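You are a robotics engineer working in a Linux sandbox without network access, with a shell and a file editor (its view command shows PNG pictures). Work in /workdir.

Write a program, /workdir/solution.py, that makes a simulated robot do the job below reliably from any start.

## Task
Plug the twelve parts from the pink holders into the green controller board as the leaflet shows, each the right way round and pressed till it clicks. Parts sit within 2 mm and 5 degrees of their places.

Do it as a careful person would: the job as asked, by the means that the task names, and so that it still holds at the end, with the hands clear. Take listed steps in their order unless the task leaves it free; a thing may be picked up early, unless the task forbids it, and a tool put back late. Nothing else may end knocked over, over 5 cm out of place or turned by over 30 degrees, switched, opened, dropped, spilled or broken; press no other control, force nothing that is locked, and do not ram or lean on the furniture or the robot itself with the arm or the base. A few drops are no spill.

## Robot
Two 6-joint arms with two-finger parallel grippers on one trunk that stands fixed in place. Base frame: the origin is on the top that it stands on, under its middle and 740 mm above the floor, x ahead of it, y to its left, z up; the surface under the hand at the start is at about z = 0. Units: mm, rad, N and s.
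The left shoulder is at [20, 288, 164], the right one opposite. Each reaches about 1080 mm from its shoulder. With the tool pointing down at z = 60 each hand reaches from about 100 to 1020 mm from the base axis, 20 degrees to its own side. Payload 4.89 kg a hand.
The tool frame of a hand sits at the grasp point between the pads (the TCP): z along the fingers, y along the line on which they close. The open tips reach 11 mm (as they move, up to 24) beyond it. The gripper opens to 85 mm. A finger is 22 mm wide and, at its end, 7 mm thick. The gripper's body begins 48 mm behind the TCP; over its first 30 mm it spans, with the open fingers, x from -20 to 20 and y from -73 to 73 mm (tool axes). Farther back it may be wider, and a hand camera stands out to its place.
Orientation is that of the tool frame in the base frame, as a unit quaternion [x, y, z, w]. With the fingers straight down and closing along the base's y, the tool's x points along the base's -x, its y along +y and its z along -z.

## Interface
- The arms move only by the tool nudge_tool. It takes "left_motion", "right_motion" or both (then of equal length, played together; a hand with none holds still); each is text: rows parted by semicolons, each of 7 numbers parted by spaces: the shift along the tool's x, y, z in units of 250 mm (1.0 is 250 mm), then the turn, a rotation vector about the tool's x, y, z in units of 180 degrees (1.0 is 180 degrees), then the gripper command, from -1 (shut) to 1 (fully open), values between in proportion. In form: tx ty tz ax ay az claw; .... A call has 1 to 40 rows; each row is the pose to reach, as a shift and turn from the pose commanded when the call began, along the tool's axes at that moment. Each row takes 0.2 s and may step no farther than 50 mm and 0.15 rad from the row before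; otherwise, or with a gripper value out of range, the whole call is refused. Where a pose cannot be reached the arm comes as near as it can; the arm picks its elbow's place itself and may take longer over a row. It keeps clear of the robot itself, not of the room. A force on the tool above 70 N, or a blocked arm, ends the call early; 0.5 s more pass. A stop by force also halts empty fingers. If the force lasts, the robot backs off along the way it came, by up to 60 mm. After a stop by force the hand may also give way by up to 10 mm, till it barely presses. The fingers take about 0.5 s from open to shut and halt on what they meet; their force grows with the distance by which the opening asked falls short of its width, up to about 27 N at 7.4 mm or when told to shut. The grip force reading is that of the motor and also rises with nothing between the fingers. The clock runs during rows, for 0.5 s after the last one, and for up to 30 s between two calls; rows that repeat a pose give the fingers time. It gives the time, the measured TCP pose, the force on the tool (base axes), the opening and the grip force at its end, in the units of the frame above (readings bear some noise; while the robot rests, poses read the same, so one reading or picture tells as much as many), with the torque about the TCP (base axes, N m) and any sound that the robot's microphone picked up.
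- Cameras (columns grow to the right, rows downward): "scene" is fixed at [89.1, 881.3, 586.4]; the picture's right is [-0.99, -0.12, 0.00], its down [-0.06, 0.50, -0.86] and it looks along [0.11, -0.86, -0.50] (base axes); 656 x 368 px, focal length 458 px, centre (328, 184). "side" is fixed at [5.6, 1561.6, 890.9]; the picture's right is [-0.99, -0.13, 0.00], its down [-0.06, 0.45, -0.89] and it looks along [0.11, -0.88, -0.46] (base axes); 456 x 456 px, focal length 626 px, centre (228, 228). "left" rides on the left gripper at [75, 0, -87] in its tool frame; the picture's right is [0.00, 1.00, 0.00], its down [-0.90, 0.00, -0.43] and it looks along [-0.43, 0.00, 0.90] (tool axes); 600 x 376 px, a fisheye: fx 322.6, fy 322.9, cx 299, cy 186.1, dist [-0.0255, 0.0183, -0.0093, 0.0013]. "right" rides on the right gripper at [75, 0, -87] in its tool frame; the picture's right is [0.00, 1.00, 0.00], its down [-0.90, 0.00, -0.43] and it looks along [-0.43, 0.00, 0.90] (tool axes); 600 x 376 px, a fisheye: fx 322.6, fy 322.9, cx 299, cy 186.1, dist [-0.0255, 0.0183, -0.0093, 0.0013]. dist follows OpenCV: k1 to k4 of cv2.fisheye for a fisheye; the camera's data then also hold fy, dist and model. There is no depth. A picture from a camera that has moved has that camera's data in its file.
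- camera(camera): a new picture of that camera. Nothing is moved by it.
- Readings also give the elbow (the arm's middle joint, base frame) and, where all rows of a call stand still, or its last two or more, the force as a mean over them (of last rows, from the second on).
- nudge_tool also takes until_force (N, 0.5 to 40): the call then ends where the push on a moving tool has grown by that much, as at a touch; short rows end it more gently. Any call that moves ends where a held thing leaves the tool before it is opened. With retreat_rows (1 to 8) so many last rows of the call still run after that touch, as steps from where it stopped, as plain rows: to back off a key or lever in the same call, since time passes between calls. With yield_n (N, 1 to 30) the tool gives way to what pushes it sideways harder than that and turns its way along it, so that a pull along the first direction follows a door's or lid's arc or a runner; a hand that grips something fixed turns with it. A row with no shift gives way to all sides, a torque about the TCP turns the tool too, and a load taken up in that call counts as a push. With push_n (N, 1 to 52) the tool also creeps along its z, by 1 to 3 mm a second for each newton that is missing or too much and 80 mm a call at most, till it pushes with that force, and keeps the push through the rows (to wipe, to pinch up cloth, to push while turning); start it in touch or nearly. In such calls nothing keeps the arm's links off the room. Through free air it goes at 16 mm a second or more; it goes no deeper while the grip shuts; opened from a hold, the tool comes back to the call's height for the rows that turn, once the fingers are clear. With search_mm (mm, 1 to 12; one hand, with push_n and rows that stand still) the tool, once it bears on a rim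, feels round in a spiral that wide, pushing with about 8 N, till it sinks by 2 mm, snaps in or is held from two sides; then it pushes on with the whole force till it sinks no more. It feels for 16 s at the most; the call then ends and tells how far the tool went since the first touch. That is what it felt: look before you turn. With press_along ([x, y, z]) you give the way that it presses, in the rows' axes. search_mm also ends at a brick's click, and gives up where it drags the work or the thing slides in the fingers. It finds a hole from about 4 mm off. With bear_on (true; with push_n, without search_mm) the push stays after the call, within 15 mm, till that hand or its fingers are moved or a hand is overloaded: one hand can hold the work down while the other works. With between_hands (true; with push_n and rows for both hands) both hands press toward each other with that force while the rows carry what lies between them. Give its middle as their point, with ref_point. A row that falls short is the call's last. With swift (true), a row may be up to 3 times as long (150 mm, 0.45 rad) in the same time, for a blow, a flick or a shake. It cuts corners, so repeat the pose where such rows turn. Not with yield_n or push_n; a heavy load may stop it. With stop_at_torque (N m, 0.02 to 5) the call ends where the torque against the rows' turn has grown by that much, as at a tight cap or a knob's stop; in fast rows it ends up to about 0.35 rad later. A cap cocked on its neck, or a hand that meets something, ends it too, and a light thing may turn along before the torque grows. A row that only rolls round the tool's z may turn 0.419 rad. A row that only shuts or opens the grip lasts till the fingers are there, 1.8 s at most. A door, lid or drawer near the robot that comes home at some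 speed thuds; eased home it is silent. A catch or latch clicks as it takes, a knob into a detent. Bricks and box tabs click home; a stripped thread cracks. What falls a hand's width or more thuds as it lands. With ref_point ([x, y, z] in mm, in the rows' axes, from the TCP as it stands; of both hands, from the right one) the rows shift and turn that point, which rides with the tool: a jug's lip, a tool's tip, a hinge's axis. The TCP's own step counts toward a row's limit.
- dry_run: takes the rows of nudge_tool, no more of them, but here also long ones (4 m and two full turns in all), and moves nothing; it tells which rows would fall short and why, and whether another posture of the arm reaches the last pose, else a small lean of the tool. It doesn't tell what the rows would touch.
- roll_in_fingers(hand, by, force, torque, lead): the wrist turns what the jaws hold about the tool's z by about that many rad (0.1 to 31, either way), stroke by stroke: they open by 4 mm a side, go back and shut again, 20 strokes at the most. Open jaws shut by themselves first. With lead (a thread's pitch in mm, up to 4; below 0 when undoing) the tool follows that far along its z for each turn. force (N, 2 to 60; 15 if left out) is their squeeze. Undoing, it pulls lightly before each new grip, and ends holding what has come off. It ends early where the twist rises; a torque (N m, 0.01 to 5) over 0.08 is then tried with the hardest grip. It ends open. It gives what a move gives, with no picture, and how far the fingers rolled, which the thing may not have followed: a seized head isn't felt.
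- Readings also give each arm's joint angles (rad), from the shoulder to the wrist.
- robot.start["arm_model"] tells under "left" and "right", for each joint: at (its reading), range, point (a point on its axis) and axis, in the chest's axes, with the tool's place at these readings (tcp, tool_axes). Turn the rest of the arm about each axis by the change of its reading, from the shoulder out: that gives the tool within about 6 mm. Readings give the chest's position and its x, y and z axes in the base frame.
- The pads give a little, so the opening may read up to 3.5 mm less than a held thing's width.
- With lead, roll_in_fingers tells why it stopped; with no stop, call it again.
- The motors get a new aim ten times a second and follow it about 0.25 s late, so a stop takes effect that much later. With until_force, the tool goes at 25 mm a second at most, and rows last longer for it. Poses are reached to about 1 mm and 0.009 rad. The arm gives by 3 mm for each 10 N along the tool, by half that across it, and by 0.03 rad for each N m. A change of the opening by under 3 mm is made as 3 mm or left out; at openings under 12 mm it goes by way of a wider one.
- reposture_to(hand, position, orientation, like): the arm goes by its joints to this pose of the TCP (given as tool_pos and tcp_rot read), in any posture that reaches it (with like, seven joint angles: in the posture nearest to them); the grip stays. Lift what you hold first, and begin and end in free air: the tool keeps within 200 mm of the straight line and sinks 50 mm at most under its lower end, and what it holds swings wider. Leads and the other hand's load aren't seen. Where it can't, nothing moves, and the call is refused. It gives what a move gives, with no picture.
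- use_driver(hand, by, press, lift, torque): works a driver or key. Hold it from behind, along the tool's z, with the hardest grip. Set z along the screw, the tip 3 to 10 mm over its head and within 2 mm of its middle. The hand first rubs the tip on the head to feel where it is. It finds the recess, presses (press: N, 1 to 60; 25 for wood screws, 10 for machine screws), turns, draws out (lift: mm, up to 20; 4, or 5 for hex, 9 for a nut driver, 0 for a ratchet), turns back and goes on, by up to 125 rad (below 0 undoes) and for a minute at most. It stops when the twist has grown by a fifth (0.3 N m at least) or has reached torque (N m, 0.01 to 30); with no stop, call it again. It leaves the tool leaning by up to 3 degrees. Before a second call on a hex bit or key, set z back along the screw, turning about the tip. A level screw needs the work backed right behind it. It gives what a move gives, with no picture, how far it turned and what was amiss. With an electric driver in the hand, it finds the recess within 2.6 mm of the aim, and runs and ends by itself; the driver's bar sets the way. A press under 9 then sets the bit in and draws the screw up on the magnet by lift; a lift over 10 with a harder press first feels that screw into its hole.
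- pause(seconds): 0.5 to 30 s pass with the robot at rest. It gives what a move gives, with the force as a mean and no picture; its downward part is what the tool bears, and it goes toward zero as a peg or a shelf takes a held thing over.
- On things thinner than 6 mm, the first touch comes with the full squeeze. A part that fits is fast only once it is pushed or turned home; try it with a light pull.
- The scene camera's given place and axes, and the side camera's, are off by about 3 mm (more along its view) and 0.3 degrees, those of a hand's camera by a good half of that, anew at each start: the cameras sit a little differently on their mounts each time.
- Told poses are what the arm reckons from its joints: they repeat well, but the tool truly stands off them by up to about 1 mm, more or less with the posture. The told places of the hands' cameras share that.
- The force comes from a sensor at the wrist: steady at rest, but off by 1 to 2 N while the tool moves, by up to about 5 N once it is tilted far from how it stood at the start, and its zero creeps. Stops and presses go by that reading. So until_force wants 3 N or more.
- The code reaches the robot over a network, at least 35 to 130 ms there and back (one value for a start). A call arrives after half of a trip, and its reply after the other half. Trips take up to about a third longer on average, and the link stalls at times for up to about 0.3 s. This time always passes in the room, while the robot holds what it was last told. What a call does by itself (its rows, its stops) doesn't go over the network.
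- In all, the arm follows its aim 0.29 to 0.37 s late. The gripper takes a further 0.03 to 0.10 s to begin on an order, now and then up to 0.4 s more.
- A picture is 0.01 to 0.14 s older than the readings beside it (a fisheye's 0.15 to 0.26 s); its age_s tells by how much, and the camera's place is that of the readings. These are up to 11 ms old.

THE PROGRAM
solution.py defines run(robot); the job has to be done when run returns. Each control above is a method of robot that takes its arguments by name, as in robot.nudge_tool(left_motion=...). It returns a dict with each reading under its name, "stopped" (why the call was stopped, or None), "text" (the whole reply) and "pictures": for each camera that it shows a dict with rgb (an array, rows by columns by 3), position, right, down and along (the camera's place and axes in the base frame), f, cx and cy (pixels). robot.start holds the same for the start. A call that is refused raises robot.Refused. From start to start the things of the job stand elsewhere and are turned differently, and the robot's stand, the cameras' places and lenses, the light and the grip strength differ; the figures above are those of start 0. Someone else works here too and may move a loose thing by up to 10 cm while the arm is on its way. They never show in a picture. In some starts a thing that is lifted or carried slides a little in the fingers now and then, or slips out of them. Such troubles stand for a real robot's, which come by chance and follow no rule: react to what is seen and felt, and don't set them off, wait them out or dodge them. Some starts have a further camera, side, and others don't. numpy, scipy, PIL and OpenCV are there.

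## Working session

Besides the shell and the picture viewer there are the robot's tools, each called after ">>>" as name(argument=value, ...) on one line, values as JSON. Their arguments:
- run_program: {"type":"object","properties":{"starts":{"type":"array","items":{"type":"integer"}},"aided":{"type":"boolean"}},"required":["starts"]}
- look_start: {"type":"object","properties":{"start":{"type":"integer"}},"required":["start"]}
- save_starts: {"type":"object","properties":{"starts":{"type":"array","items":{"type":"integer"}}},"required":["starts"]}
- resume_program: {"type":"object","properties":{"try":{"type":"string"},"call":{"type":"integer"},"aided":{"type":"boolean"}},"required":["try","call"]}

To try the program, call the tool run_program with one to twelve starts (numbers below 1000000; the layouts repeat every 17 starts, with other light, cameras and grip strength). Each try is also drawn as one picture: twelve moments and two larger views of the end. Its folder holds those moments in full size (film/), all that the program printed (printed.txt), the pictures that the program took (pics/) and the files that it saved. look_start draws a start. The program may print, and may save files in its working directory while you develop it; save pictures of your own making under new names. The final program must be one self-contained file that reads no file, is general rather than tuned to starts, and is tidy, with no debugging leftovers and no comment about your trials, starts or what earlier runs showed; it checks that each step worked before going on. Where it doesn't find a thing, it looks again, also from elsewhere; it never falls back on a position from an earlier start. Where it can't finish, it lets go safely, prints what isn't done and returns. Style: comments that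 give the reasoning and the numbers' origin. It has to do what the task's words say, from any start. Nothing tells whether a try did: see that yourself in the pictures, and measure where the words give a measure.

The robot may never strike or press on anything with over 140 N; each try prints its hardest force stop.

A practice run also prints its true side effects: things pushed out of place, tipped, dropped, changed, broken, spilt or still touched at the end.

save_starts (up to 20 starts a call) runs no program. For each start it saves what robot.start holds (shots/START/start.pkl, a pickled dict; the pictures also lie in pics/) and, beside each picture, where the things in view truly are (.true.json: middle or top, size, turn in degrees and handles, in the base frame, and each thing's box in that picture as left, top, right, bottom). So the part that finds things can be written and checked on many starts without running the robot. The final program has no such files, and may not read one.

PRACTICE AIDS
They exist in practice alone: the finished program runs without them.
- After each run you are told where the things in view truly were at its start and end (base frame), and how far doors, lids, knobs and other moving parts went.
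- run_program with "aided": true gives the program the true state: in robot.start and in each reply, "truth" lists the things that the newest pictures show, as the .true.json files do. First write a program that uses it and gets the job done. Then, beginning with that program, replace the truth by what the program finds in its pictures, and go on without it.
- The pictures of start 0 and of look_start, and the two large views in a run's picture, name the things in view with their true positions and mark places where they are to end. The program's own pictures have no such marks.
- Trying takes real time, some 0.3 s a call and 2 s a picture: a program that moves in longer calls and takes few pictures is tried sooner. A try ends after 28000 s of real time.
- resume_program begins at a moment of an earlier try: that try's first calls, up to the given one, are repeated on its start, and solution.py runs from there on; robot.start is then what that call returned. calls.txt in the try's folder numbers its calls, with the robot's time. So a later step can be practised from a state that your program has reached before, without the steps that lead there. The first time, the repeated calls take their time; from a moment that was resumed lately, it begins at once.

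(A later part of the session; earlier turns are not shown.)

```bash
cd /workdir; cat src/f_parts.py src/h_finding.py
```

```text
# ---------------------------------------------------------------- the parts' shapes, and finding their poses

# What a face may be painted with. For the first three the pictures are asked; metal mirrors anything.
BODY, DARK, LIGHT, METAL = range(4)
PLUG_LENGTH = 6.5
SHADE_BLUR = 2.0      # changes of brightness that are slower than this (mm) are shade or glare, not print
# Directions to look from, evenly spread, about 6 degrees apart.
SIGHTS = np.array([(np.sqrt(1 - z * z) * np.cos(a), np.sqrt(1 - z * z) * np.sin(a), z)
                   for z, a in zip(np.linspace(-0.999, 0.999, 1200), np.arange(1200) * 2.39996)], np.float32)


def lettering(prints):
    """A part's top at 8 pixels per mm: 1 where it is lighter than its ground, -1 where darker.

    prints: (text, or None for a patch; x, y, width, height, shade).
    """
    image = np.zeros((400, 400), np.float32)
    for text, x, y, width, height, shade in prints:
        ink = np.full((1, 1), 255, np.uint8)
        if text:
            ink = cv2.putText(np.zeros((80, 500), np.uint8), text, (20, 60), cv2.FONT_HERSHEY_SIMPLEX, 2, 255, 8)
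            left, top, columns, rows = cv2.boundingRect(ink)
            ink = ink[top:top + rows, left:left + columns]
        ink = cv2.resize(ink[::-1], (round(8 * width), round(8 * height)), interpolation=cv2.INTER_AREA) / 255
        column, row = round(200 + 8 * x - 4 * width), round(200 + 8 * y - 4 * height)
        ground = image[row:row + ink.shape[0], column:column + ink.shape[1]]
        ground += ink * (shade - ground)
    return cv2.GaussianBlur(image, (0, 0), 3.5) - cv2.GaussianBlur(image, (0, 0), 8 * SHADE_BLUR)


class Shape:
    """A part as upright prisms (outline, bottom, top, paint), the first of which is the body that is gripped.

    The origin is under its foot, and its axes are the board's once it is plugged in.
    """

    def __init__(self, colour, blocks, prints=(), turns=1):
        self.colour, self.blocks = np.array(colour), blocks
        self.turns = turns      # in how many ways round it fits its socket
        outline, self.bottom, self.top, _ = blocks[0]
        self.is_round = len(outline) > 4
        self.half = np.abs(outline).max(0)
        self.corners = [np.r_[at_height(outline, low), at_height(outline, high)] for outline, low, high, _ in blocks]
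        self.hull = np.concatenate(self.corners)
        self.height = self.hull[:, 2].max()
        self.middle = UP * self.height / 2
        random = np.random.default_rng(0)
        faces, edges = (random.permutation(np.concatenate(rows)) for rows in zip(*map(self.sampled, blocks)))
        faces = faces[~self.inside(faces[:, :3] + 0.02 * faces[:, 3:6])]
        edges = edges[~self.inside(edges[:, :3] + 0.02 * (edges[:, 3:6] + edges[:, 6:9]))][:600]
        # In random order, so that the first so many are always spread over the whole part.
        self.points, normals, self.paints = faces[:600, :3], faces[:600, 3:6], faces[:600, 6].astype(int)
        self.edge_points, self.tangents = edges[:, :3], edges[:, 9:]
        tops = faces[(faces[:, 5] > 0.5) & (faces[:, 2] > self.top - 0.01)][:1200]
        self.top_points, self.pattern = tops[:, :3], sample(lettering(prints), 8 * tops[:, :2] + 199.5)
        # For each direction to look from: how much of each point shows.
        self.face_weights = (SIGHTS @ normals.T).clip(0) * self.unhidden(self.points + 0.02 * normals)
        self.top_weights = (SIGHTS[:, 2:] - 0.2).clip(0) * self.unhidden(self.top_points + 0.02 * UP)
        one, two = SIGHTS @ edges[:, 3:6].T > 0, SIGHTS @ edges[:, 6:9].T > 0
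        sharp = (edges[:, 3:6] * edges[:, 6:9]).sum(1) < 0.8
        self.edge_weights = (np.where(one != two, 1, 0.6 * (one & sharp)) * np.sqrt(1.001 - (SIGHTS @ self.tangents.T) ** 2)
                             * self.unhidden(self.edge_points + 0.02 * (edges[:, 3:6] + edges[:, 6:9])))
        self.edge_weights = (self.edge_weights / self.edge_weights.mean()).astype(np.float32)
        # Points that are seen just beside the part.
        self.halo = (self.edge_points + 1.7 * (edges[:, 3:6] + edges[:, 6:9]))[:250]
        self.halo_weights = self.unhidden(self.halo, -np.inf)

    @staticmethod
    def sampled(block):
        """Rows for the faces (point, normal, paint) and for the edges (point, both faces' normals, tangent)."""
        outline, low, high, paint = block
        sides = at_height(outward(outline), 0)
        grid = np.mgrid[-20:20:0.7, -20:20:0.7].reshape(2, -1).T
        grid = grid[(grid @ sides[:, :2].T < (outline * sides[:, :2]).sum(1)).all(1)]
        faces = [(*point, z, 0, 0, sign, paint) for point in grid for z, sign in ((low, -1), (high, 1))]
        edges = []
        for start, end, normal, before in zip(outline, np.roll(outline, -1, 0), sides, np.roll(sides, 1, 0)):
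            if high - low > 0.4:
                faces += [(*point, z, *normal, paint) for point in spread(start, end, 0.7)
                          for z in spread(np.array([low]), np.array([high]), 0.7)[:, 0]]
                edges += [(*start, z, *normal, *before, *UP) for z in spread(np.array([low]), np.array([high]), 1.4)[:, 0]]
            edges += [(*point, z, *normal, 0, 0, sign, *unit(end - start), 0) for point in spread(start, end, 1.4)
                      for z, sign in ((high, 1), (low, -1)) if high - low > 0.9 or (sign > 0) == (high > 0)]
        return np.array(faces, np.float32), np.array(edges, np.float32)

    def planes(self):
        for outline, low, high, _ in self.blocks:
            sides = outward(outline)
            yield (np.r_[at_height(sides, 0), [UP, -UP]].astype(np.float32),
                   np.r_[(outline * sides).sum(1), high, -low].astype(np.float32))

    def inside(self, points):
        return np.any([(points @ normals.T < levels).all(1) for normals, levels in self.planes()], 0)

    def unhidden(self, points, start=0.0):
        """For each sight and point: whether the ray from the point misses all prisms."""
        free = np.ones((len(SIGHTS), len(points)), bool)
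        for normals, levels in self.planes():
            enter, leave = np.full(free.shape, start, np.float32), np.full(free.shape, np.inf, np.float32)
            for normal, level in zip(normals, levels):
                rate = SIGHTS @ normal + 1e-9
                meet = np.outer(1 / rate, level - points.astype(np.float32) @ normal)
                enter[rate < 0] = np.maximum(enter[rate < 0], meet[rate < 0])
                leave[rate > 0] = np.minimum(leave[rate > 0], meet[rate > 0])
            free &= enter >= leave
        return free


def make_shapes():
    """Sizes, prints and colours (as in log_colours) as measured in pictures."""
    def plug(kind, paint=DARK):
        return PLUGS[kind], 0, PLUG_LENGTH, paint

    def module(kind, width, depth, top=16):
        return [(rectangle(width, depth), PLUG_LENGTH, top, BODY), plug(kind)]

    def pads(width, depth):
        return [(None, x, 0, 1.4, depth - 4, 0.4) for x in (2 - width / 2, width / 2 - 2)]

    return {
        'radio': Shape((0.07, -0.12, 4.8), module('radio', 20, 32) + [(rectangle(13, 17, 0, -3), 16, 19, METAL)],
                       [('RF', 0, -3, 8.3, 4.6, -1)] + [(None, x, 11, 0.8, 6, -0.6) for x in (-3.5, -1.4, 0.7, 2.8, 4.9)]),
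        'cpu': Shape((-0.3, 0.6, 4.0), module('cpu', 34, 30) + [
            (rectangle(16, 16, -2, 2), 16, 16.7, METAL), (rectangle(14, 14, -2, 2), 16.7, 17, DARK),
            (rectangle(4.4, 9.4, 10.5, 4), 16, 18, METAL)],
                     pads(34, 30) + [('CPU', 0, -10.5, 16.5, 5.8, 1), (None, -2, 2, 16, 16, 0.7),
                                     (None, -2, 2, 14, 14, -0.4), (None, 10.5, 4, 4.4, 9.4, 0.7)]),
        'display': Shape((0.12, -0.15, 3.4), module('display', 38, 26) + [(rectangle(31, 17.5, 0, 1), 16, 20, BODY)],
                         pads(38, 26) + [('88:88', 0, 1.1, 25.6, 7.3, 1)]),
        'buzzer': Shape((0.12, -0.15, 3.5), [(circle(24), PLUG_LENGTH, 20.5, BODY), plug('buzzer', BODY)],
                        [('+', 0, 7, 5, 5, 1), (None, 0, 0, 4, 4, -0.4)]),
        'tilt': Shape((0.6, 0.8, 3.9), module('tilt', 22, 22) + [(rectangle(6, 6, 0, 3), 16, 16.7, DARK)],
                      pads(22, 22) + [('TILT', 0, -7.5, 11.7, 4.3, 1), (None, 0, 3, 6, 6, -0.3)]),
        'knob': Shape((0.05, -0.03, 4.4), [(circle(21.8), 0, 17, BODY), (circle(6.6, count=9, flat=2), -0.1, 0, DARK)],
                      [(None, 0, 5.7, 2, 9.5, 1)]),
        'motor': Shape((1.3, -0.3, 3.9), module('motor', 22, 28) + [(rectangle(13.4, 14.2, 0, 3), 16, 24, METAL)],
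                       pads(22, 28) + [('MOTOR', 0, -9.8, 14.6, 3.2, 1), (None, 0, 3, 13, 14, 0.7)]),
        'fuse': Shape((0.28, -2.1, 4.0), [(rectangle(28.8, 9), 7, 26.5, BODY)]
                      + [(rectangle(7, 1.9, x), 0, 7, METAL) for x in (-8, 8)], turns=2),
        'relay': Shape((0.78, -1.25, 4.1), module('relay', 29, 17, 28.5),
                       [('RELAY', 0, 3.1, 18.7, 4.3, -1), ('12V 10A', 0, -3.3, 22, 4.3, -1)]),
        'terminal': Shape((-0.7, -0.75, 4.0), [(rectangle(24, 15), PLUG_LENGTH, 21.5, BODY), plug('terminal', BODY)]
                          + [(circle(5, x, 1, 8), 21.5, 21.8, METAL) for x in (-5.3, 5.3)]
                          + [(rectangle(5.6, 0.1, x, -7.55), 9.5, 15.5, DARK) for x in (-5.3, 5.3)],
                          [(None, x, 1, 4.2, 4.2, 1) for x in (-5.3, 5.3)])}


SHAPES = make_shapes()


def likeness(colours, paint):
    """From -1 to 1: how well the colours go with a paint's."""
    hue, strength = colours[..., :2], length(paint[:2])
    if strength > 0.4:
        # Glare and deep shade both wash a hue out, but keep its direction.
        along = hue @ paint[:2] / strength
        aside = length(hue - along[..., None] * paint[:2] / strength)
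        misfit = np.maximum(aside / (0.1 + 0.22 * along.clip(0)), (strength - along).clip(0) / (0.55 * strength))
    else:
        # Greys take on some of the wood's hue in its light, the more the darker they are.
        wood = hue @ WOOD[:2] / (WOOD[:2] @ WOOD[:2])
        aside = length(hue - wood.clip(-0.2, 1)[..., None] * WOOD[:2])
        brighter = colours[..., 2] - paint[2]
        misfit = np.maximum(aside / 0.16, (wood + 0.7 * brighter).clip(0) / 1.15 if paint[2] < 4 else
                            np.maximum(wood.clip(0) / 0.68, -brighter / 1.0))
    return np.tanh(4 * (1 - misfit)).astype(np.float32)


class Window:
    """The piece of a view round a point, straightened, with what the search asks of it laid out as maps."""

    def __init__(self, view, shape, centre, half=45.0):
        self.shape, self.eye = shape, view.eye
        distance = length(centre - self.eye)
        self.native = view.focal[0] / distance      # pixels per mm
        self.scale = min(1.6 * self.native, 4.0)
        self.size = int(2 * half * self.scale)
        along = unit(centre - self.eye)
        right = unit(np.cross(view.pose[:3, 1], along))
        self.axes = np.array([right, np.cross(along, right), along])
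        lens = np.diag([self.scale * distance] * 2 + [1]) + np.outer((self.size / 2, self.size / 2, 0), UP)
        self.projection = lens @ np.c_[self.axes, -self.axes @ self.eye]
        steps = (np.arange(self.size) + 0.5 - self.size / 2) / self.scale
        pixels = view.project(centre + steps[None, :, None] * self.axes[0] + steps[:, None, None] * self.axes[1])
        self.clear = view.shows(pixels).astype(np.float32)
        self.clear[[0, -1]] = self.clear[:, [0, -1]] = 0
        colours = sample(view.colours, pixels)
        self.paint = np.array([likeness(colours, shape.colour), likeness(colours, np.array([0.12, -0.15, 3.4])),
                               likeness(colours, np.array([0.07, -0.12, 4.8])), np.zeros_like(self.clear)])
        self.paint[DARK] = np.maximum(self.paint[DARK], self.paint[BODY] - 1.2) * 0.7
        self.paint[METAL] = np.maximum(self.paint[LIGHT], 0) * 0.5 - 0.1
        self.paint *= self.clear
        self.shade = colours[..., 2] - cv2.GaussianBlur(colours[..., 2], (0, 0), SHADE_BLUR * self.scale)
        # Edges, as their strength times their doubled direction. Soft changes are shadow or glare and are taken
        # off; a faint edge counts nearly as much as a strong one, unless the strong one is right beside it.
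        pixel = self.scale / self.native
        logs = cv2.GaussianBlur(np.log(sample(view.smooth, pixels) + 12), (0, 0), 0.3 * pixel)
        logs -= cv2.GaussianBlur(logs, (0, 0), 2.5 * pixel)
        doubled = ((cv2.Sobel(logs, -1, 1, 0) + 1j * cv2.Sobel(logs, -1, 0, 1)) ** 2).sum(-1) * (pixel / 8) ** 2
        self.edges = -doubled / (cv2.dilate(np.abs(doubled), disc(2.5 * pixel)) + 0.02 ** 2) * self.clear
        self.blurred = {}

    def maps(self, blur):
        """Paints, edges and shade, blurred by so many mm."""
        def soften(image):
            return cv2.GaussianBlur(image, (0, 0), blur * self.scale).ravel()

        if blur not in self.blurred:
            self.blurred[blur] = (np.concatenate([soften(layer) for layer in self.paint]),
                                  (soften(self.edges.real) + 1j * soften(self.edges.imag))
                                  * np.float32(np.hypot(1, 1.2 * blur * self.native)), soften(self.shade))
        return self.blurred[blur]

    def scores(self, poses, blur, count):
        """For each pose of the part: how well colours, edges and prints agree, judged by `count` points each."""
        shape = self.shape
        paints, edges, shade = self.maps(blur)
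        onto = (self.projection @ poses).astype(np.float32)
        towards = ((self.eye - place(poses, shape.middle[None])) @ poses[:, :3, :3])[:, 0]
        sight = (towards.astype(np.float32) @ SIGHTS.T).argmax(1)

        def cells(points):
            u, v, w = (onto[..., :3] @ points.T + onto[..., 3:]).swapaxes(0, 1)
            column, row = ((value / w).astype(np.int32).clip(0, self.size - 1) for value in (u, v))
            return row * self.size + column

        weights = shape.face_weights[sight, :count]
        colour = (weights * paints[cells(shape.points[:count]) + shape.paints[:count] * self.size ** 2]).mean(1) * 4
        weights = shape.halo_weights[sight, :count]
        halo = (weights * paints[cells(shape.halo[:count])].clip(0)).sum(1) / (weights.sum(1) + 1)
        x, y = ((self.axes[:2] @ poses[:, :3, :3]).astype(np.float32) @ shape.tangents[:count].T).swapaxes(0, 1)
        found = edges[cells(shape.edge_points[:count])]
        along = (found.real * (x * x - y * y) + found.imag * 2 * x * y) / (x * x + y * y + 0.01)
        outline = (shape.edge_weights[sight, :count] * along).mean(1)
        prints = np.zeros(len(poses))
        if blur < 1 and shape.pattern.any():
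            where = cells(shape.top_points[:2 * count])
            weights = shape.top_weights[sight, :2 * count] * self.clear.ravel()[where]
            share = weights.mean(1, keepdims=True) + 1e-6
            seen, wanted = (values - (weights * values).mean(1, keepdims=True) / share
                            for values in (shade[where], shape.pattern[:2 * count]))
            spreads = (weights * (seen ** 2 + 0.04 ** 2)).mean(1) * (weights * (wanted ** 2 + 0.05 ** 2)).mean(1)
            prints = ((weights * seen * wanted).mean(1) / np.sqrt(spreads + 1e-9) - 0.12) * np.sqrt(share[:, 0])
        return np.stack([colour, halo, outline, prints], -1)


def stepped(poses, middle, steps):
    """The poses turned about their point `middle` by steps[..., 3:] and shifted by steps[..., :3], in base axes."""
    rotations = Rotation.from_rotvec(steps[..., 3:].reshape(-1, 3)).as_matrix().reshape(steps.shape[:-1] + (3, 3))
    rotations = rotations @ poses[..., :3, :3]
    return pose(rotations, place(poses, middle[None])[..., 0, :] + steps[..., :3] - rotations @ middle)


CUBE_TURNS = Rotation.create_group('O').as_matrix()
LEVEL = np.diag([1.0, 1, 0, 0, 0, 1])      # the freedom of a part that stands on something level


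class Search:
    """Looks for the pose of a part that explains several views best."""
    # Each stage: blur (mm), points, first and last size of the steps tried (mm), rounds.
    ROUGH, CLOSE, FINE = (2.0, 100, 3.0, 1.2, 5), (0.8, 250, 1.3, 0.5, 6), (0.2, 600, 0.5, 0.08, 12)

    def __init__(self, shape, views, centre, prior=None):
        self.shape, self.prior = shape, prior or self.on_bench
        self.windows = [Window(view, shape, centre) for view in views]
        self.random = np.random.default_rng(0)

    def on_bench(self, poses):
        """A loose part rests on the bench, or at most as high as the rims of the sockets."""
        lowest = place(poses, self.shape.hull)[..., 2].min(-1)
        return -0.02 * ((-1.5 - lowest).clip(0) + (lowest - RIM_TOP - 2).clip(0))

    def terms(self, poses, stage=FINE):
        return np.mean([np.concatenate([window.scores(chunk, *stage[:2]) for chunk in np.array_split(
            poses, 1 + len(poses) * stage[1] // 60000)]) for window in self.windows], 0)

    def score(self, poses, stage=FINE):
        return self.terms(poses, stage) @ (0.5, -0.3, 1, 0.6) + self.prior(poses)

    def certainty(self, where):
        """Above 0.2 for a part that is there: its edges show, and its colour fills its outline and ends there."""
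        colour, halo, outline, prints = self.terms(where[None])[0]
        return (outline + 0.5 * prints) * np.clip(2 * colour + 0.4, 0, 1) * np.clip(1.2 - 1.4 * halo, 0, 1)

    def improve(self, poses, stage, keep=1, freedom=np.eye(6), spin=True):
        """Tries random steps from each pose and follows the better ones; returns the best distinct poses."""
        sizes, middle = np.r_[1, 1, 1, [1.3 / self.shape.half.max()] * 3], self.shape.middle
        for size in np.geomspace(*stage[2:]):
            steps = (self.random.normal(0, size, (len(poses), 10, 6)) * sizes) @ freedom.T
            steps = np.concatenate([steps, -steps], 1)
            scores = self.score(stepped(poses[:, None], middle, steps).reshape(-1, 4, 4), stage)
            weights = (np.log(5.5) - np.log(1 + (-scores).reshape(len(poses), -1).argsort(1).argsort(1))).clip(0)
            poses = stepped(poses, middle, (weights[..., None] * steps).sum(1) / weights.sum(1)[:, None])
        return self.distinct(poses, stage, keep, spin)

    def distinct(self, poses, stage, keep, spin=True):
        """The best poses that differ; without `spin`, a round part's turn about its axis is no difference."""
        poses = poses[np.argsort(-self.score(poses, stage))]
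        marks = place(poses, self.shape.middle + 10 * np.eye(3)[0 if spin or not self.shape.is_round else 2:])
        kept, left = [], np.ones(len(poses), bool)
        while left.any() and len(kept) < keep:
            kept.append(left.argmax())
            left &= length(marks - marks[kept[-1]]).max(1) > 3
        return poses[kept]

    def roughly(self, centre):
        """Poses that fit, the best first, for a part that lies in any way with its middle near the centre."""
        level = (turn('z', np.arange(6) * np.pi / 12)[:, None] @ CUBE_TURNS).reshape(-1, 3, 3)
        poses, middle = np.zeros((0, 4, 4)), self.shape.middle
        for scatter, count in ((5, 30), (1, 80)):      # the first pass only tells where it is
            rotations = np.r_[level, level, Rotation.random(1200, self.random).as_matrix()]
            tried = pose(rotations, centre - rotations @ middle + self.random.normal(0, scatter, (len(rotations), 3)))
            tried = np.r_[poses, self.distinct(tried, self.ROUGH, count, False)]
            poses = self.improve(tried, self.ROUGH, count // 3, spin=False)
            centre = place(poses[0], middle[None])[0]
        return self.improve(poses, self.CLOSE, 4, spin=False)

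    def exactly(self, poses):
        """Turned over or round, a part has much the same outline; so this tries those ways, and then looks closely."""
        shape, turns = self.shape, CUBE_TURNS
        if shape.is_round:
            turns = (turn('x', [0, np.pi])[:, None] @ turn('z', np.arange(18) * np.pi / 9)).reshape(-1, 3, 3)
        body = UP * (shape.bottom + shape.top) / 2
        others = (poses[:, None] @ pose(turns, body - turns @ body)).reshape(-1, 4, 4)
        poses = self.improve(np.r_[poses, self.distinct(others, self.CLOSE, 25)], self.CLOSE, 8)
        return self.improve(poses, self.FINE, 8)

    def settled(self, where):
        """The pose made exactly level and put on the bench or a holder, if it is nearly so and fits as well."""
        face = where[2, :3] * (np.abs(where[2, :3]) > np.cos(rad(9)))
        lowest = place(where, self.shape.hull)[:, 2].min()
        ground = min((0, HOLDER_TOP), key=lambda height: abs(height - lowest))
        if face.any() and abs(lowest - ground) < 3.5:
            level = stepped(where, self.shape.middle, np.r_[0, 0, 0, np.cross(where[:3, :3] @ unit(face), UP)])
            level[2, 3] += ground - place(level, self.shape.hull)[:, 2].min()
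            level = self.improve(level[None], self.FINE, 1, LEVEL)[0]
            if self.score(level[None])[0] > 0.8 * self.score(where[None])[0]:
                return level
        return where


# ---------------------------------------------------------------- finding the parts

SPOTS = Grid(3.0)
COUNTS = {kind: [socket[0] for socket in SOCKETS].count(kind) for kind in SHAPES}


class Part:
    def __init__(self, kind, where, certainty):
        self.kind, self.shape, self.pose, self.certainty = kind, SHAPES[kind], where, certainty
        self.examined = False      # seen from close by, and not touched since
        self.failed = []           # tool poses with which it couldn't be gripped

    @property
    def middle(self):
        return place(self.pose, self.shape.middle[None])[0]


def colour_patches(views, kinds, allowed):
    """For each kind, the middles of the patches of its colour, the likeliest first."""
    points = SPOTS.points(14)
    # What no picture shows counts as of every colour, so that the rim of the unseen doesn't stand out.
    shares, seen = np.full((len(kinds),) + SPOTS.shape, 0.01), np.full(SPOTS.shape, 0.01)
    for view in views:
        steep = unit(view.eye - points)[..., 2]
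        near = steep > 0.45
        pixels = view.project(points[near])
        weight = view.shows(pixels) * (400 * steep[near] / length(view.eye - points[near])) ** 4
        colours = sample(view.colours, pixels)
        seen[near] += weight
        for share, kind in zip(shares, kinds):
            share[near] += weight * likeness(colours, SHAPES[kind].colour).clip(0)
    patches = {}
    for share, kind in zip(shares / seen, kinds):
        # A patch of a part's size stands out from what is round it; the board and its plate don't.
        peaks = cv2.GaussianBlur(share, (0, 0), 2) - 0.8 * cv2.GaussianBlur(share, (0, 0), 7)
        found = (peaks == cv2.dilate(peaks, disc(7))) & (peaks > 0.1) & allowed & (seen > 0.05)
        patches[kind] = points[found][np.argsort(-peaks[found])]
    return patches


def best_views(views, centre, count):
    """The nearest views that show most of a part at the centre."""
    around = centre + box((-12, -12, 0), (12, 12, 8))
    showing = [view for view in views if view.shows(view.project(around)).mean() > 0.7 and unit(view.eye - centre)[2] > 0.4]
    return sorted(showing, key=lambda view: length(view.eye - centre))[:count]


def find_parts(views, wanted, allowed, taken):
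    """Up to wanted[kind] parts of each kind, where `allowed` and not at the points `taken`."""
    def is_free(point):
        return all(length((point - other)[:2]) > 14 for other in taken)

    guesses, found, taken = [], [], list(taken)
    for kind, centres in colour_patches(views, list(wanted), allowed).items():
        for centre in list(filter(is_free, centres))[:wanted[kind] + 5]:
            if best_views(views, centre, 1):
                search = Search(SHAPES[kind], best_views(views, centre, 3), centre)
                where = search.improve(search.roughly(centre), search.FINE)[0]
                guesses.append(Part(kind, where, search.certainty(where)))
    # Greys and blacks look alike, so each place goes to the kind that is surest of it.
    for part in sorted(guesses, key=lambda part: -part.certainty):
        if part.certainty > 0.1 and is_free(part.middle) and [p.kind for p in found].count(part.kind) < wanted[part.kind]:
            found.append(part)
            taken.append(part.middle)
    return found
```

```bash
cd /workdir; cat src/i_grips.py src/j_scene.py
```

```text
# ---------------------------------------------------------------- choosing grips

PAD_WIDTH, PAD_LENGTH = 22.0, 36.0
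HOVER = 45.0      # how far over a grip the hand stops to look, and how far it lifts


class Grips:
    """Ways to hold a part by two opposite sides of its body: tool poses in its frame, widths, and costs."""

    def __init__(self, shape):
        rows, centre = [], UP * (shape.bottom + shape.top) / 2
        for heading in np.linspace(0, 2 * np.pi, 16 if shape.is_round else 4, endpoint=False):
            along, width = shape.half if abs(np.cos(heading)) > 0.5 else shape.half[::-1]
            # A round body gives each pad a line to press on; it holds as well as a strip 14 mm wide.
            along, gain = (1.0, 7.0) if shape.is_round else (along, 1.0)
            face = np.stack(np.meshgrid(spread(np.array([-along]), np.array([along]), 1), 0,
                                        spread(centre[2:] * 0 + shape.bottom, centre[2:] * 0 + shape.top, 0.5)),
                            -1).reshape(-1, 3) - centre
            for lean in rad([-8, 8, -22, 22, *range(-165, 181, 15)]):
                axes = turn('y', lean) @ DOWN
                x, _, z = (face @ axes).T
                for aside in (0, -5, 5, -10, 10):
                    between = np.abs(x - aside) < PAD_WIDTH / 2
                    for depth in (4.5, 6.5, 8, 10.5, 13, 16) if between.any() else ():
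                        tip = z[between].min() - 0.25 + depth
                        touched = face[between & (z < tip) & (z > tip - PAD_LENGTH)]
                        area = 0.5 * gain * len(touched)
                        if area > 35 and tip < z.max() + 8:
                            cost = 200 / area + 8 / depth + (touched[:, 0].mean() / 5) ** 2 + abs(aside) / 8
                            tcp = centre + axes @ (aside, 0, tip - tip_reach(2 * width))
                            rows.append((pose(turn('z', heading)) @ pose(axes, tcp), 2 * width, cost, lean))
        self.tools, self.widths, self.costs, self.leans = map(np.array, zip(*rows))


GRIPS = {kind: Grips(shape) for kind, shape in SHAPES.items()}


def hover_over(tools, height=HOVER):
    """The tool drawn back the steepest way along which the pads keep their planes."""
    closing = tools[..., :3, 1]
    return shifted(tools, height * unit(UP - closing * closing[..., 2:]))


def room_costs(room, tools, widths, play):
    """How near fingers that open by `play` a side come to things on the bench; inf where they would touch."""
    costs = np.where((tools[:, 2, 2] < -0.4) & (np.abs(tools[:, 2, 1]) < 0.6), 0.0, np.inf)
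    for width in np.unique(widths):
        for gap, height in ((width + 2 * play, 0), (width, 0), (width + 2 * play, 8), (width + 2 * play, 20)):
            some = np.nonzero(np.isfinite(costs) & (widths == width))[0]
            points = place(hover_over(tools[some], height), hand_points(gap))
            cells = FINE.index(points)
            # Only the fingertips may come as near as a millimetre.
            over = points[..., 2] - np.where(hand_points(gap)[:, 2] < -20, 6, 1)
            worry = (room.wary[cells] + 0.5 - over).max(1).clip(0, 4) * 0.7
            costs[some] = np.where((over > room.near[cells]).all(1), np.maximum(costs[some], worry), np.inf)
    return costs


def arm_costs(arm, tools, costs, most=400):
    """Adds what it takes the arm to come down to the cheapest of these tool poses; inf where it can't."""
    joints = joints_for(arm.side, np.array([tools, hover_over(tools), shifted(tools, HOVER * UP)]))
    costs = np.where(((joints > JOINT_RANGE[:, 0]) & (joints < JOINT_RANGE[:, 1])).all((0, 2))
                     & (np.ptp(joints, axis=0).max(-1) < 0.6), costs, np.inf)
    out = np.full(len(tools), np.inf)
    for some in np.array_split(np.argsort(costs)[:np.isfinite(costs).sum()], 1 + len(tools) // 150):
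        clearance = arm.own_clearance(joints[:, some]).min(0)
        some, clearance = some[clearance > 0], clearance[clearance > 0]
        if len(some):
            parks = (arm.cell.parks_for(arm, joints[0, some]) & arm.cell.parks_for(arm, joints[1, some])).any(1)
            out[some] = np.where(parks, costs[some] + 1.5 * np.exp(-clearance / 8), np.inf)
        if np.isfinite(out).sum() > most:
            break
    return out


class Move:
    """One pick and where it leads: into the socket, or to a better place on the bench."""

    def __init__(self, cost, arm, grip, width, play, goal, plugs):
        self.cost, self.arm, self.grip, self.width, self.play, self.goal, self.plugs = (
            cost, arm, grip, width, play, goal, plugs)


def plugging_costs(arm, grips, seat):
    """Leaning grips push less straight, so they are for sockets that can't be reached otherwise."""
    costs = np.where(np.abs(grips.leans) < rad(31), (grips.leans / rad(11)) ** 2, np.inf)
    some = np.isfinite(costs)
    costs[some] += room_costs(arm.cell.room, seat @ grips.tools[some], grips.widths[some], 3.5)
    return arm_costs(arm, seat @ grips.tools, costs)


def picking_costs(arm, grips, where, failed=()):
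    """For each grip the cost of taking the part with it, and by how much the fingers can open round it."""
    tools = where @ grips.tools
    plays = np.array([5.0, 2.5])
    room = np.array([room_costs(arm.cell.room, tools, grips.widths, play) + 10 / play - 2 for play in plays])
    costs = grips.costs + room.min(0) + 3 * (1 + tools[:, 2, 2]) + 6 * tools[:, 2, 1] ** 2
    for tool in failed:
        miss = offset(tool, tools)
        costs += 5 * np.exp(-(length(miss[:, :3]) / 6) ** 2 - (length(miss[:, 3:]) / 0.4) ** 2)
    return arm_costs(arm, tools, costs), plays[room.argmin(0)]


def resting_poses(shape, spots):
    """Poses on the bench at the spots, upright and on each side, and what each still costs afterwards."""
    sides = turn('x', np.pi / 2) @ turn('z', np.linspace(0, 2 * np.pi, 16 if shape.is_round else 4, endpoint=False))
    for faces, cost in ((np.eye(3)[None], 0), (sides, 9)):
        for spot, face in itertools.product(spots, faces):
            rotations = turn('z', np.arange(12) * np.pi / 6) @ face
            poses = pose(rotations, spot - rotations @ shape.middle)
            poses[:, 2, 3] -= place(poses, shape.hull)[..., 2].min(1)
            yield poses, cost


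def plan_move(cell, part, seats, spots):
    """The best way to bring the part to one of the seats, or nearer to that by way of one of the spots."""
    grips = GRIPS[part.kind]
    plugging = {arm: np.array([plugging_costs(arm, grips, seat) for seat in seats]) for arm in cell.arms}
    picking = {arm: picking_costs(arm, grips, part.pose, part.failed) for arm in cell.arms}
    moves = []

    def offer(arm, costs, goals, plugs):
        goal, i = np.unravel_index(costs.argmin(), costs.shape)
        if np.isfinite(costs[goal, i]):
            moves.append(Move(costs[goal, i], arm, grips.tools[i], grips.widths[i], picking[arm][1][i], goals[goal], plugs))

    def second_pick(poses):
        costs = []
        for arm in cell.arms:
            onward = plugging[arm].min(0) + grips.costs
            some = np.argsort(onward)[:12]
            costs.append(arm_costs(arm, (poses[:, None] @ grips.tools[some]).reshape(-1, 4, 4),
                                   np.tile(onward[some], len(poses))).reshape(len(poses), -1).min(1))
        return np.min(costs, 0)

    for arm in cell.arms:
        offer(arm, picking[arm][0] + plugging[arm], seats, True)
    least = min(costs.min() for costs, _ in picking.values()) + SETTING_DOWN
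    for poses, later in resting_poses(part.shape, spots):
        if moves and min(move.cost for move in moves) < least + later + 3:
            break
        onward = second_pick(poses) if later == 0 else np.full(len(poses), later + SETTING_DOWN)
        for arm in cell.arms:
            tools = poses[:, None] @ grips.tools
            usable = np.isfinite(picking[arm][0]) & np.isfinite(onward)[:, None] & (tools[..., 2, 2] < -0.4)
            if usable.any():
                costs = np.full(usable.shape, np.inf)
                costs[usable] = arm_costs(arm, tools[usable], (picking[arm][0] + onward[:, None])[usable] + room_costs(
                    cell.room, tools[usable], np.tile(grips.widths, (len(poses), 1))[usable], 5), 20)
                offer(arm, costs + SETTING_DOWN + 3 * (1 + tools[..., 2, 2]), poses, False)
    if not moves:
        raise Trouble(f'no way to grip the {part.kind}')
    return min(moves, key=lambda move: move.cost)


SETTING_DOWN = 2.0


# ---------------------------------------------------------------- what is where

def patch(centre, half):
    """Points over a piece of the bench."""
    return np.array([(centre[0] + a * half[0], centre[1] + b * half[1], 10)
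                     for a in np.linspace(-1, 1, 5) for b in np.linspace(-1, 1, 5)])


class Scene:
    """What the robot knows of the bench, the board and the parts, and how it looks for more."""

    def __init__(self, cell):
        self.cell, self.bench = cell, Bench()
        self.board = None
        self.loose, self.plugged = [], []
        self.mistaken = []      # places that looked like a part from afar, but not from close by

    def see(self, points, distances, tilt=0.0, avoid=(), arms=None):
        """A view of the points from a hand, or None if no hand gets there."""
        options = [(cost, tool, arm) for arm in arms or self.cell.arms
                   for cost, tool in viewpoints(arm, points, distances, tilt, avoid)]
        for _, tool, arm in sorted(options, key=lambda option: option[0])[:4]:
            try:
                self.cell.make_way(arm, joints_for(arm.side, tool)[None])
                if arm.opening < 85:
                    arm.set_opening(85)
                arm.go(tool)
            except Trouble as trouble:
                print('   see:', trouble)
                continue
            return arm.look()

    def first_look(self):
        """The start's pictures give the walls, so that the hands can go up for a view of the whole."""
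        cell, pictures = self.cell, self.cell.robot.start['pictures']
        for arm in cell.arms:
            arm.frame = arm.view(pictures[arm.name])
            self.bench.add(arm.frame)
        fixed = View(pictures['scene'])
        cell.mask_robot(fixed)
        balance(fixed)
        self.bench.add(fixed)
        self.bench.update()
        room = self.bench.room()
        cell.room.back_wall, cell.room.right_wall = room.back_wall, room.right_wall
        for arm in cell.arms:
            arm.slide(shifted(arm.tool, UP * max(350 - arm.tool[2, 3], 0)), 40)
        # The board is likely to be in the middle of the bench's right part; if not, all along it is tried.
        for y in (room.right_wall + 600, 0, -400, 400):
            self.map_bench(patch((370, y), (130, 300)), [430, 480, 530])
            if self.bench.board is not None:
                return
        raise Trouble('no board in sight')

    def map_bench(self, points, distances):
        view = self.see(points, distances)
        if view:
            self.bench.add(view)
            # The leaflet's pictures of the board are green too, but smaller and further back.
            boards = [where for where in self.bench.rectangles(self.bench.green, BOARD_HALF) if where[0, 3] < 600]
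            self.bench.board = boards[0] if boards else self.bench.board
            self.bench.update()
            self.cell.room = self.bench.room()
        return [view] if view else []

    def survey(self):
        """Views of all of the bench round the board."""
        centre, views = self.bench.board[:2, 3], []
        for y_near, y_far in ((110, 340), (-110, -340)):
            for step in ((100, y_far), (100, y_near), (-150, y_near), (-150, y_far)):
                views += self.map_bench(patch(centre + step, (110, 130)), [320, 370, 430])
        return views

    def measure_board(self, views):
        """The board's pose, and with it how the hands' cameras sit, from views with the hands turned about."""
        guess, close = self.bench.board, []
        for arm in self.cell.arms:
            own = []
            for tilt in rad([0, 30, 30]):
                own += filter(None, [self.see(patch(guess[:2, 3], (60, 90)), [190, 230, 280, 350], tilt, own, [arm])])
            close += own
        for view in sorted(close + views, key=lambda view: length(view.eye - guess[:3, 3]))[:4]:
            self.board, share = fit_board(close + views, rough_board(view, guess), (5, 5, 0.3, 0.03),
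                                          [arm.mount for arm in self.cell.arms], reaches=(5, 4, 3, 2, 2, 1.5, 1.5))
            if share > 0.3:
                self.bench.board = self.board
                return close
        raise Trouble("the board's sockets weren't recognised")

    def seats(self, index):
        """The poses in which a part sits right in this socket."""
        kind, x, y = SOCKETS[index]
        shape = SHAPES[kind]
        return self.board @ pose(turn('z', np.arange(shape.turns) * np.pi), (x, y, RIM_TOP - shape.bottom))

    def map_heights(self, without=None):
        """Tells the room how high things stand, leaving out one part."""
        bench = self.bench
        heights = np.where(bench.flat, 0, 60).astype(np.float32)[MAP.index(FINE.points())]
        possible = np.zeros_like(heights)
        prisms = []
        for holder in bench.holders:
            prisms.append((heights, place(holder, at_height(rectangle(*2 * HOLDER_HALF), HOLDER_TOP))))
            prisms.append((possible, place(holder, at_height(rectangle(*2 * HOLDER_HALF - 20), HOLDER_TOP + 6))))
        if self.board is None:
            prisms.append((heights, place(bench.board, at_height(rectangle(*2 * PLATE_HALF), SHAFT_TOP))))
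        else:
            outlines = [(rectangle(*2 * PLATE_HALF), PLATE_TOP), (rectangle(*2 * BOARD_HALF), BOARD_TOP + 1)]
            for kind, x, y in SOCKETS:
                outlines += ([(rectangle(17, 17, x, y), RIM_TOP), (circle(6, x, y), SHAFT_TOP)] if kind == 'knob' else
                             [(grown(PLUGS[kind], PLAY + RIM_WIDTH) + (x, y), RIM_TOP)])
            prisms += [(heights, place(self.board, at_height(*outline))) for outline in outlines]
        for part in self.loose + self.plugged:
            if part is not without:
                prisms += [(heights, place(part.pose, corners)) for corners in part.shape.corners]
                if not part.examined:
                    prisms.append((possible, place(part.pose, part.shape.hull * 1.15)))
        for image, corners in sorted(prisms, key=lambda prism: prism[1][:, 2].max()):
            FINE.fill(image, corners, corners[:, 2].max())
        self.cell.room.set_heights(np.maximum(heights, 60 * ~bench.flat[MAP.index(FINE.points())]).astype(np.float32),
                                   possible)

    def free_spots(self, near):
        """A few places on bare bench with room all round, handy for the arms and near a point."""
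        points = MAP.points()
        bare = (self.cell.room.wary[FINE.index(points)] < 1) & (self.bench.wood > 0.6 * self.bench.seen)
        free = ndimage.distance_transform_edt(bare) * MAP.cell
        shoulder = np.min([length(points[..., :2] - SHOULDER[:2] * (1, side)) for side in (1, -1)], 0)
        costs = np.where(free > 32, length(points - near) / 150 + (90 - free).clip(0) / 15 + (340 - shoulder).clip(0) / 40
                         + (150 - points[..., 0]).clip(0) / 40, np.inf)
        spots = []
        while len(spots) < 5 and np.isfinite(costs.min()):
            spots.append(points.reshape(-1, 3)[costs.argmin()].copy())
            costs[length(points - spots[-1]) < 100] = np.inf
        return spots

    def find(self, views):
        """Looks in the views for the parts that aren't accounted for."""
        known = self.loose + self.plugged
        wanted = {kind: count - [part.kind for part in known].count(kind) for kind, count in COUNTS.items()}
        shaft = place(self.board, np.array([(x, y, RIM_TOP) for kind, x, y in SOCKETS if kind == 'knob']))
        self.loose += find_parts(views, {kind: count for kind, count in wanted.items() if count > 0},
                                 opened(self.bench.flat, 2)[MAP.index(SPOTS.points())],
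                                 [part.middle for part in known] + self.mistaken + list(shaft))
        self.map_heights()

    def examine(self, part):
        """Measures the part's pose from close by; False if it isn't there."""
        views, arms, centre = [], None, part.middle
        for tilt in rad([0, 40, 40, 50]):
            view = self.see(centre + box((-20, -20, -10), (20, 20, 12)), [130, 145, 165, 190, 230], tilt, views, arms)
            if view is None:
                break
            views.append(view)
            arms = [view.arm]
            if len(views) == 1:
                continue
            search = Search(part.shape, views, centre)
            poses = search.exactly(search.roughly(centre))
            part.pose = search.settled(poses[0])
            part.certainty, centre = search.certainty(part.pose), part.middle
            # Another view is taken while a pose that would call for another grip fits nearly as well.
            upright = poses[0, 2, 2] > 0.7
            rivals = length(poses[:, :3, 2] - poses[0, :3, 2]) > 0.5
            if upright and part.shape.turns == 1:
                rivals |= length(poses[:, :3, 0] - poses[0, :3, 0]) > 0.5
            scores = search.score(poses)
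            lead = scores[0] - scores[rivals].max(initial=0)
            print(f'   examine {part.kind} n{len(views)} {part.middle.round(1)} z {part.pose[2, 2]:.2f} c {part.certainty:.2f} lead {lead:.2f}')
            if part.certainty < 0.1 or part.certainty > 0.25 and lead > 0.08 and (upright or len(views) > 2):
                break
        part.examined = len(views) > 1 and part.certainty > 0.2
        return part.examined
```

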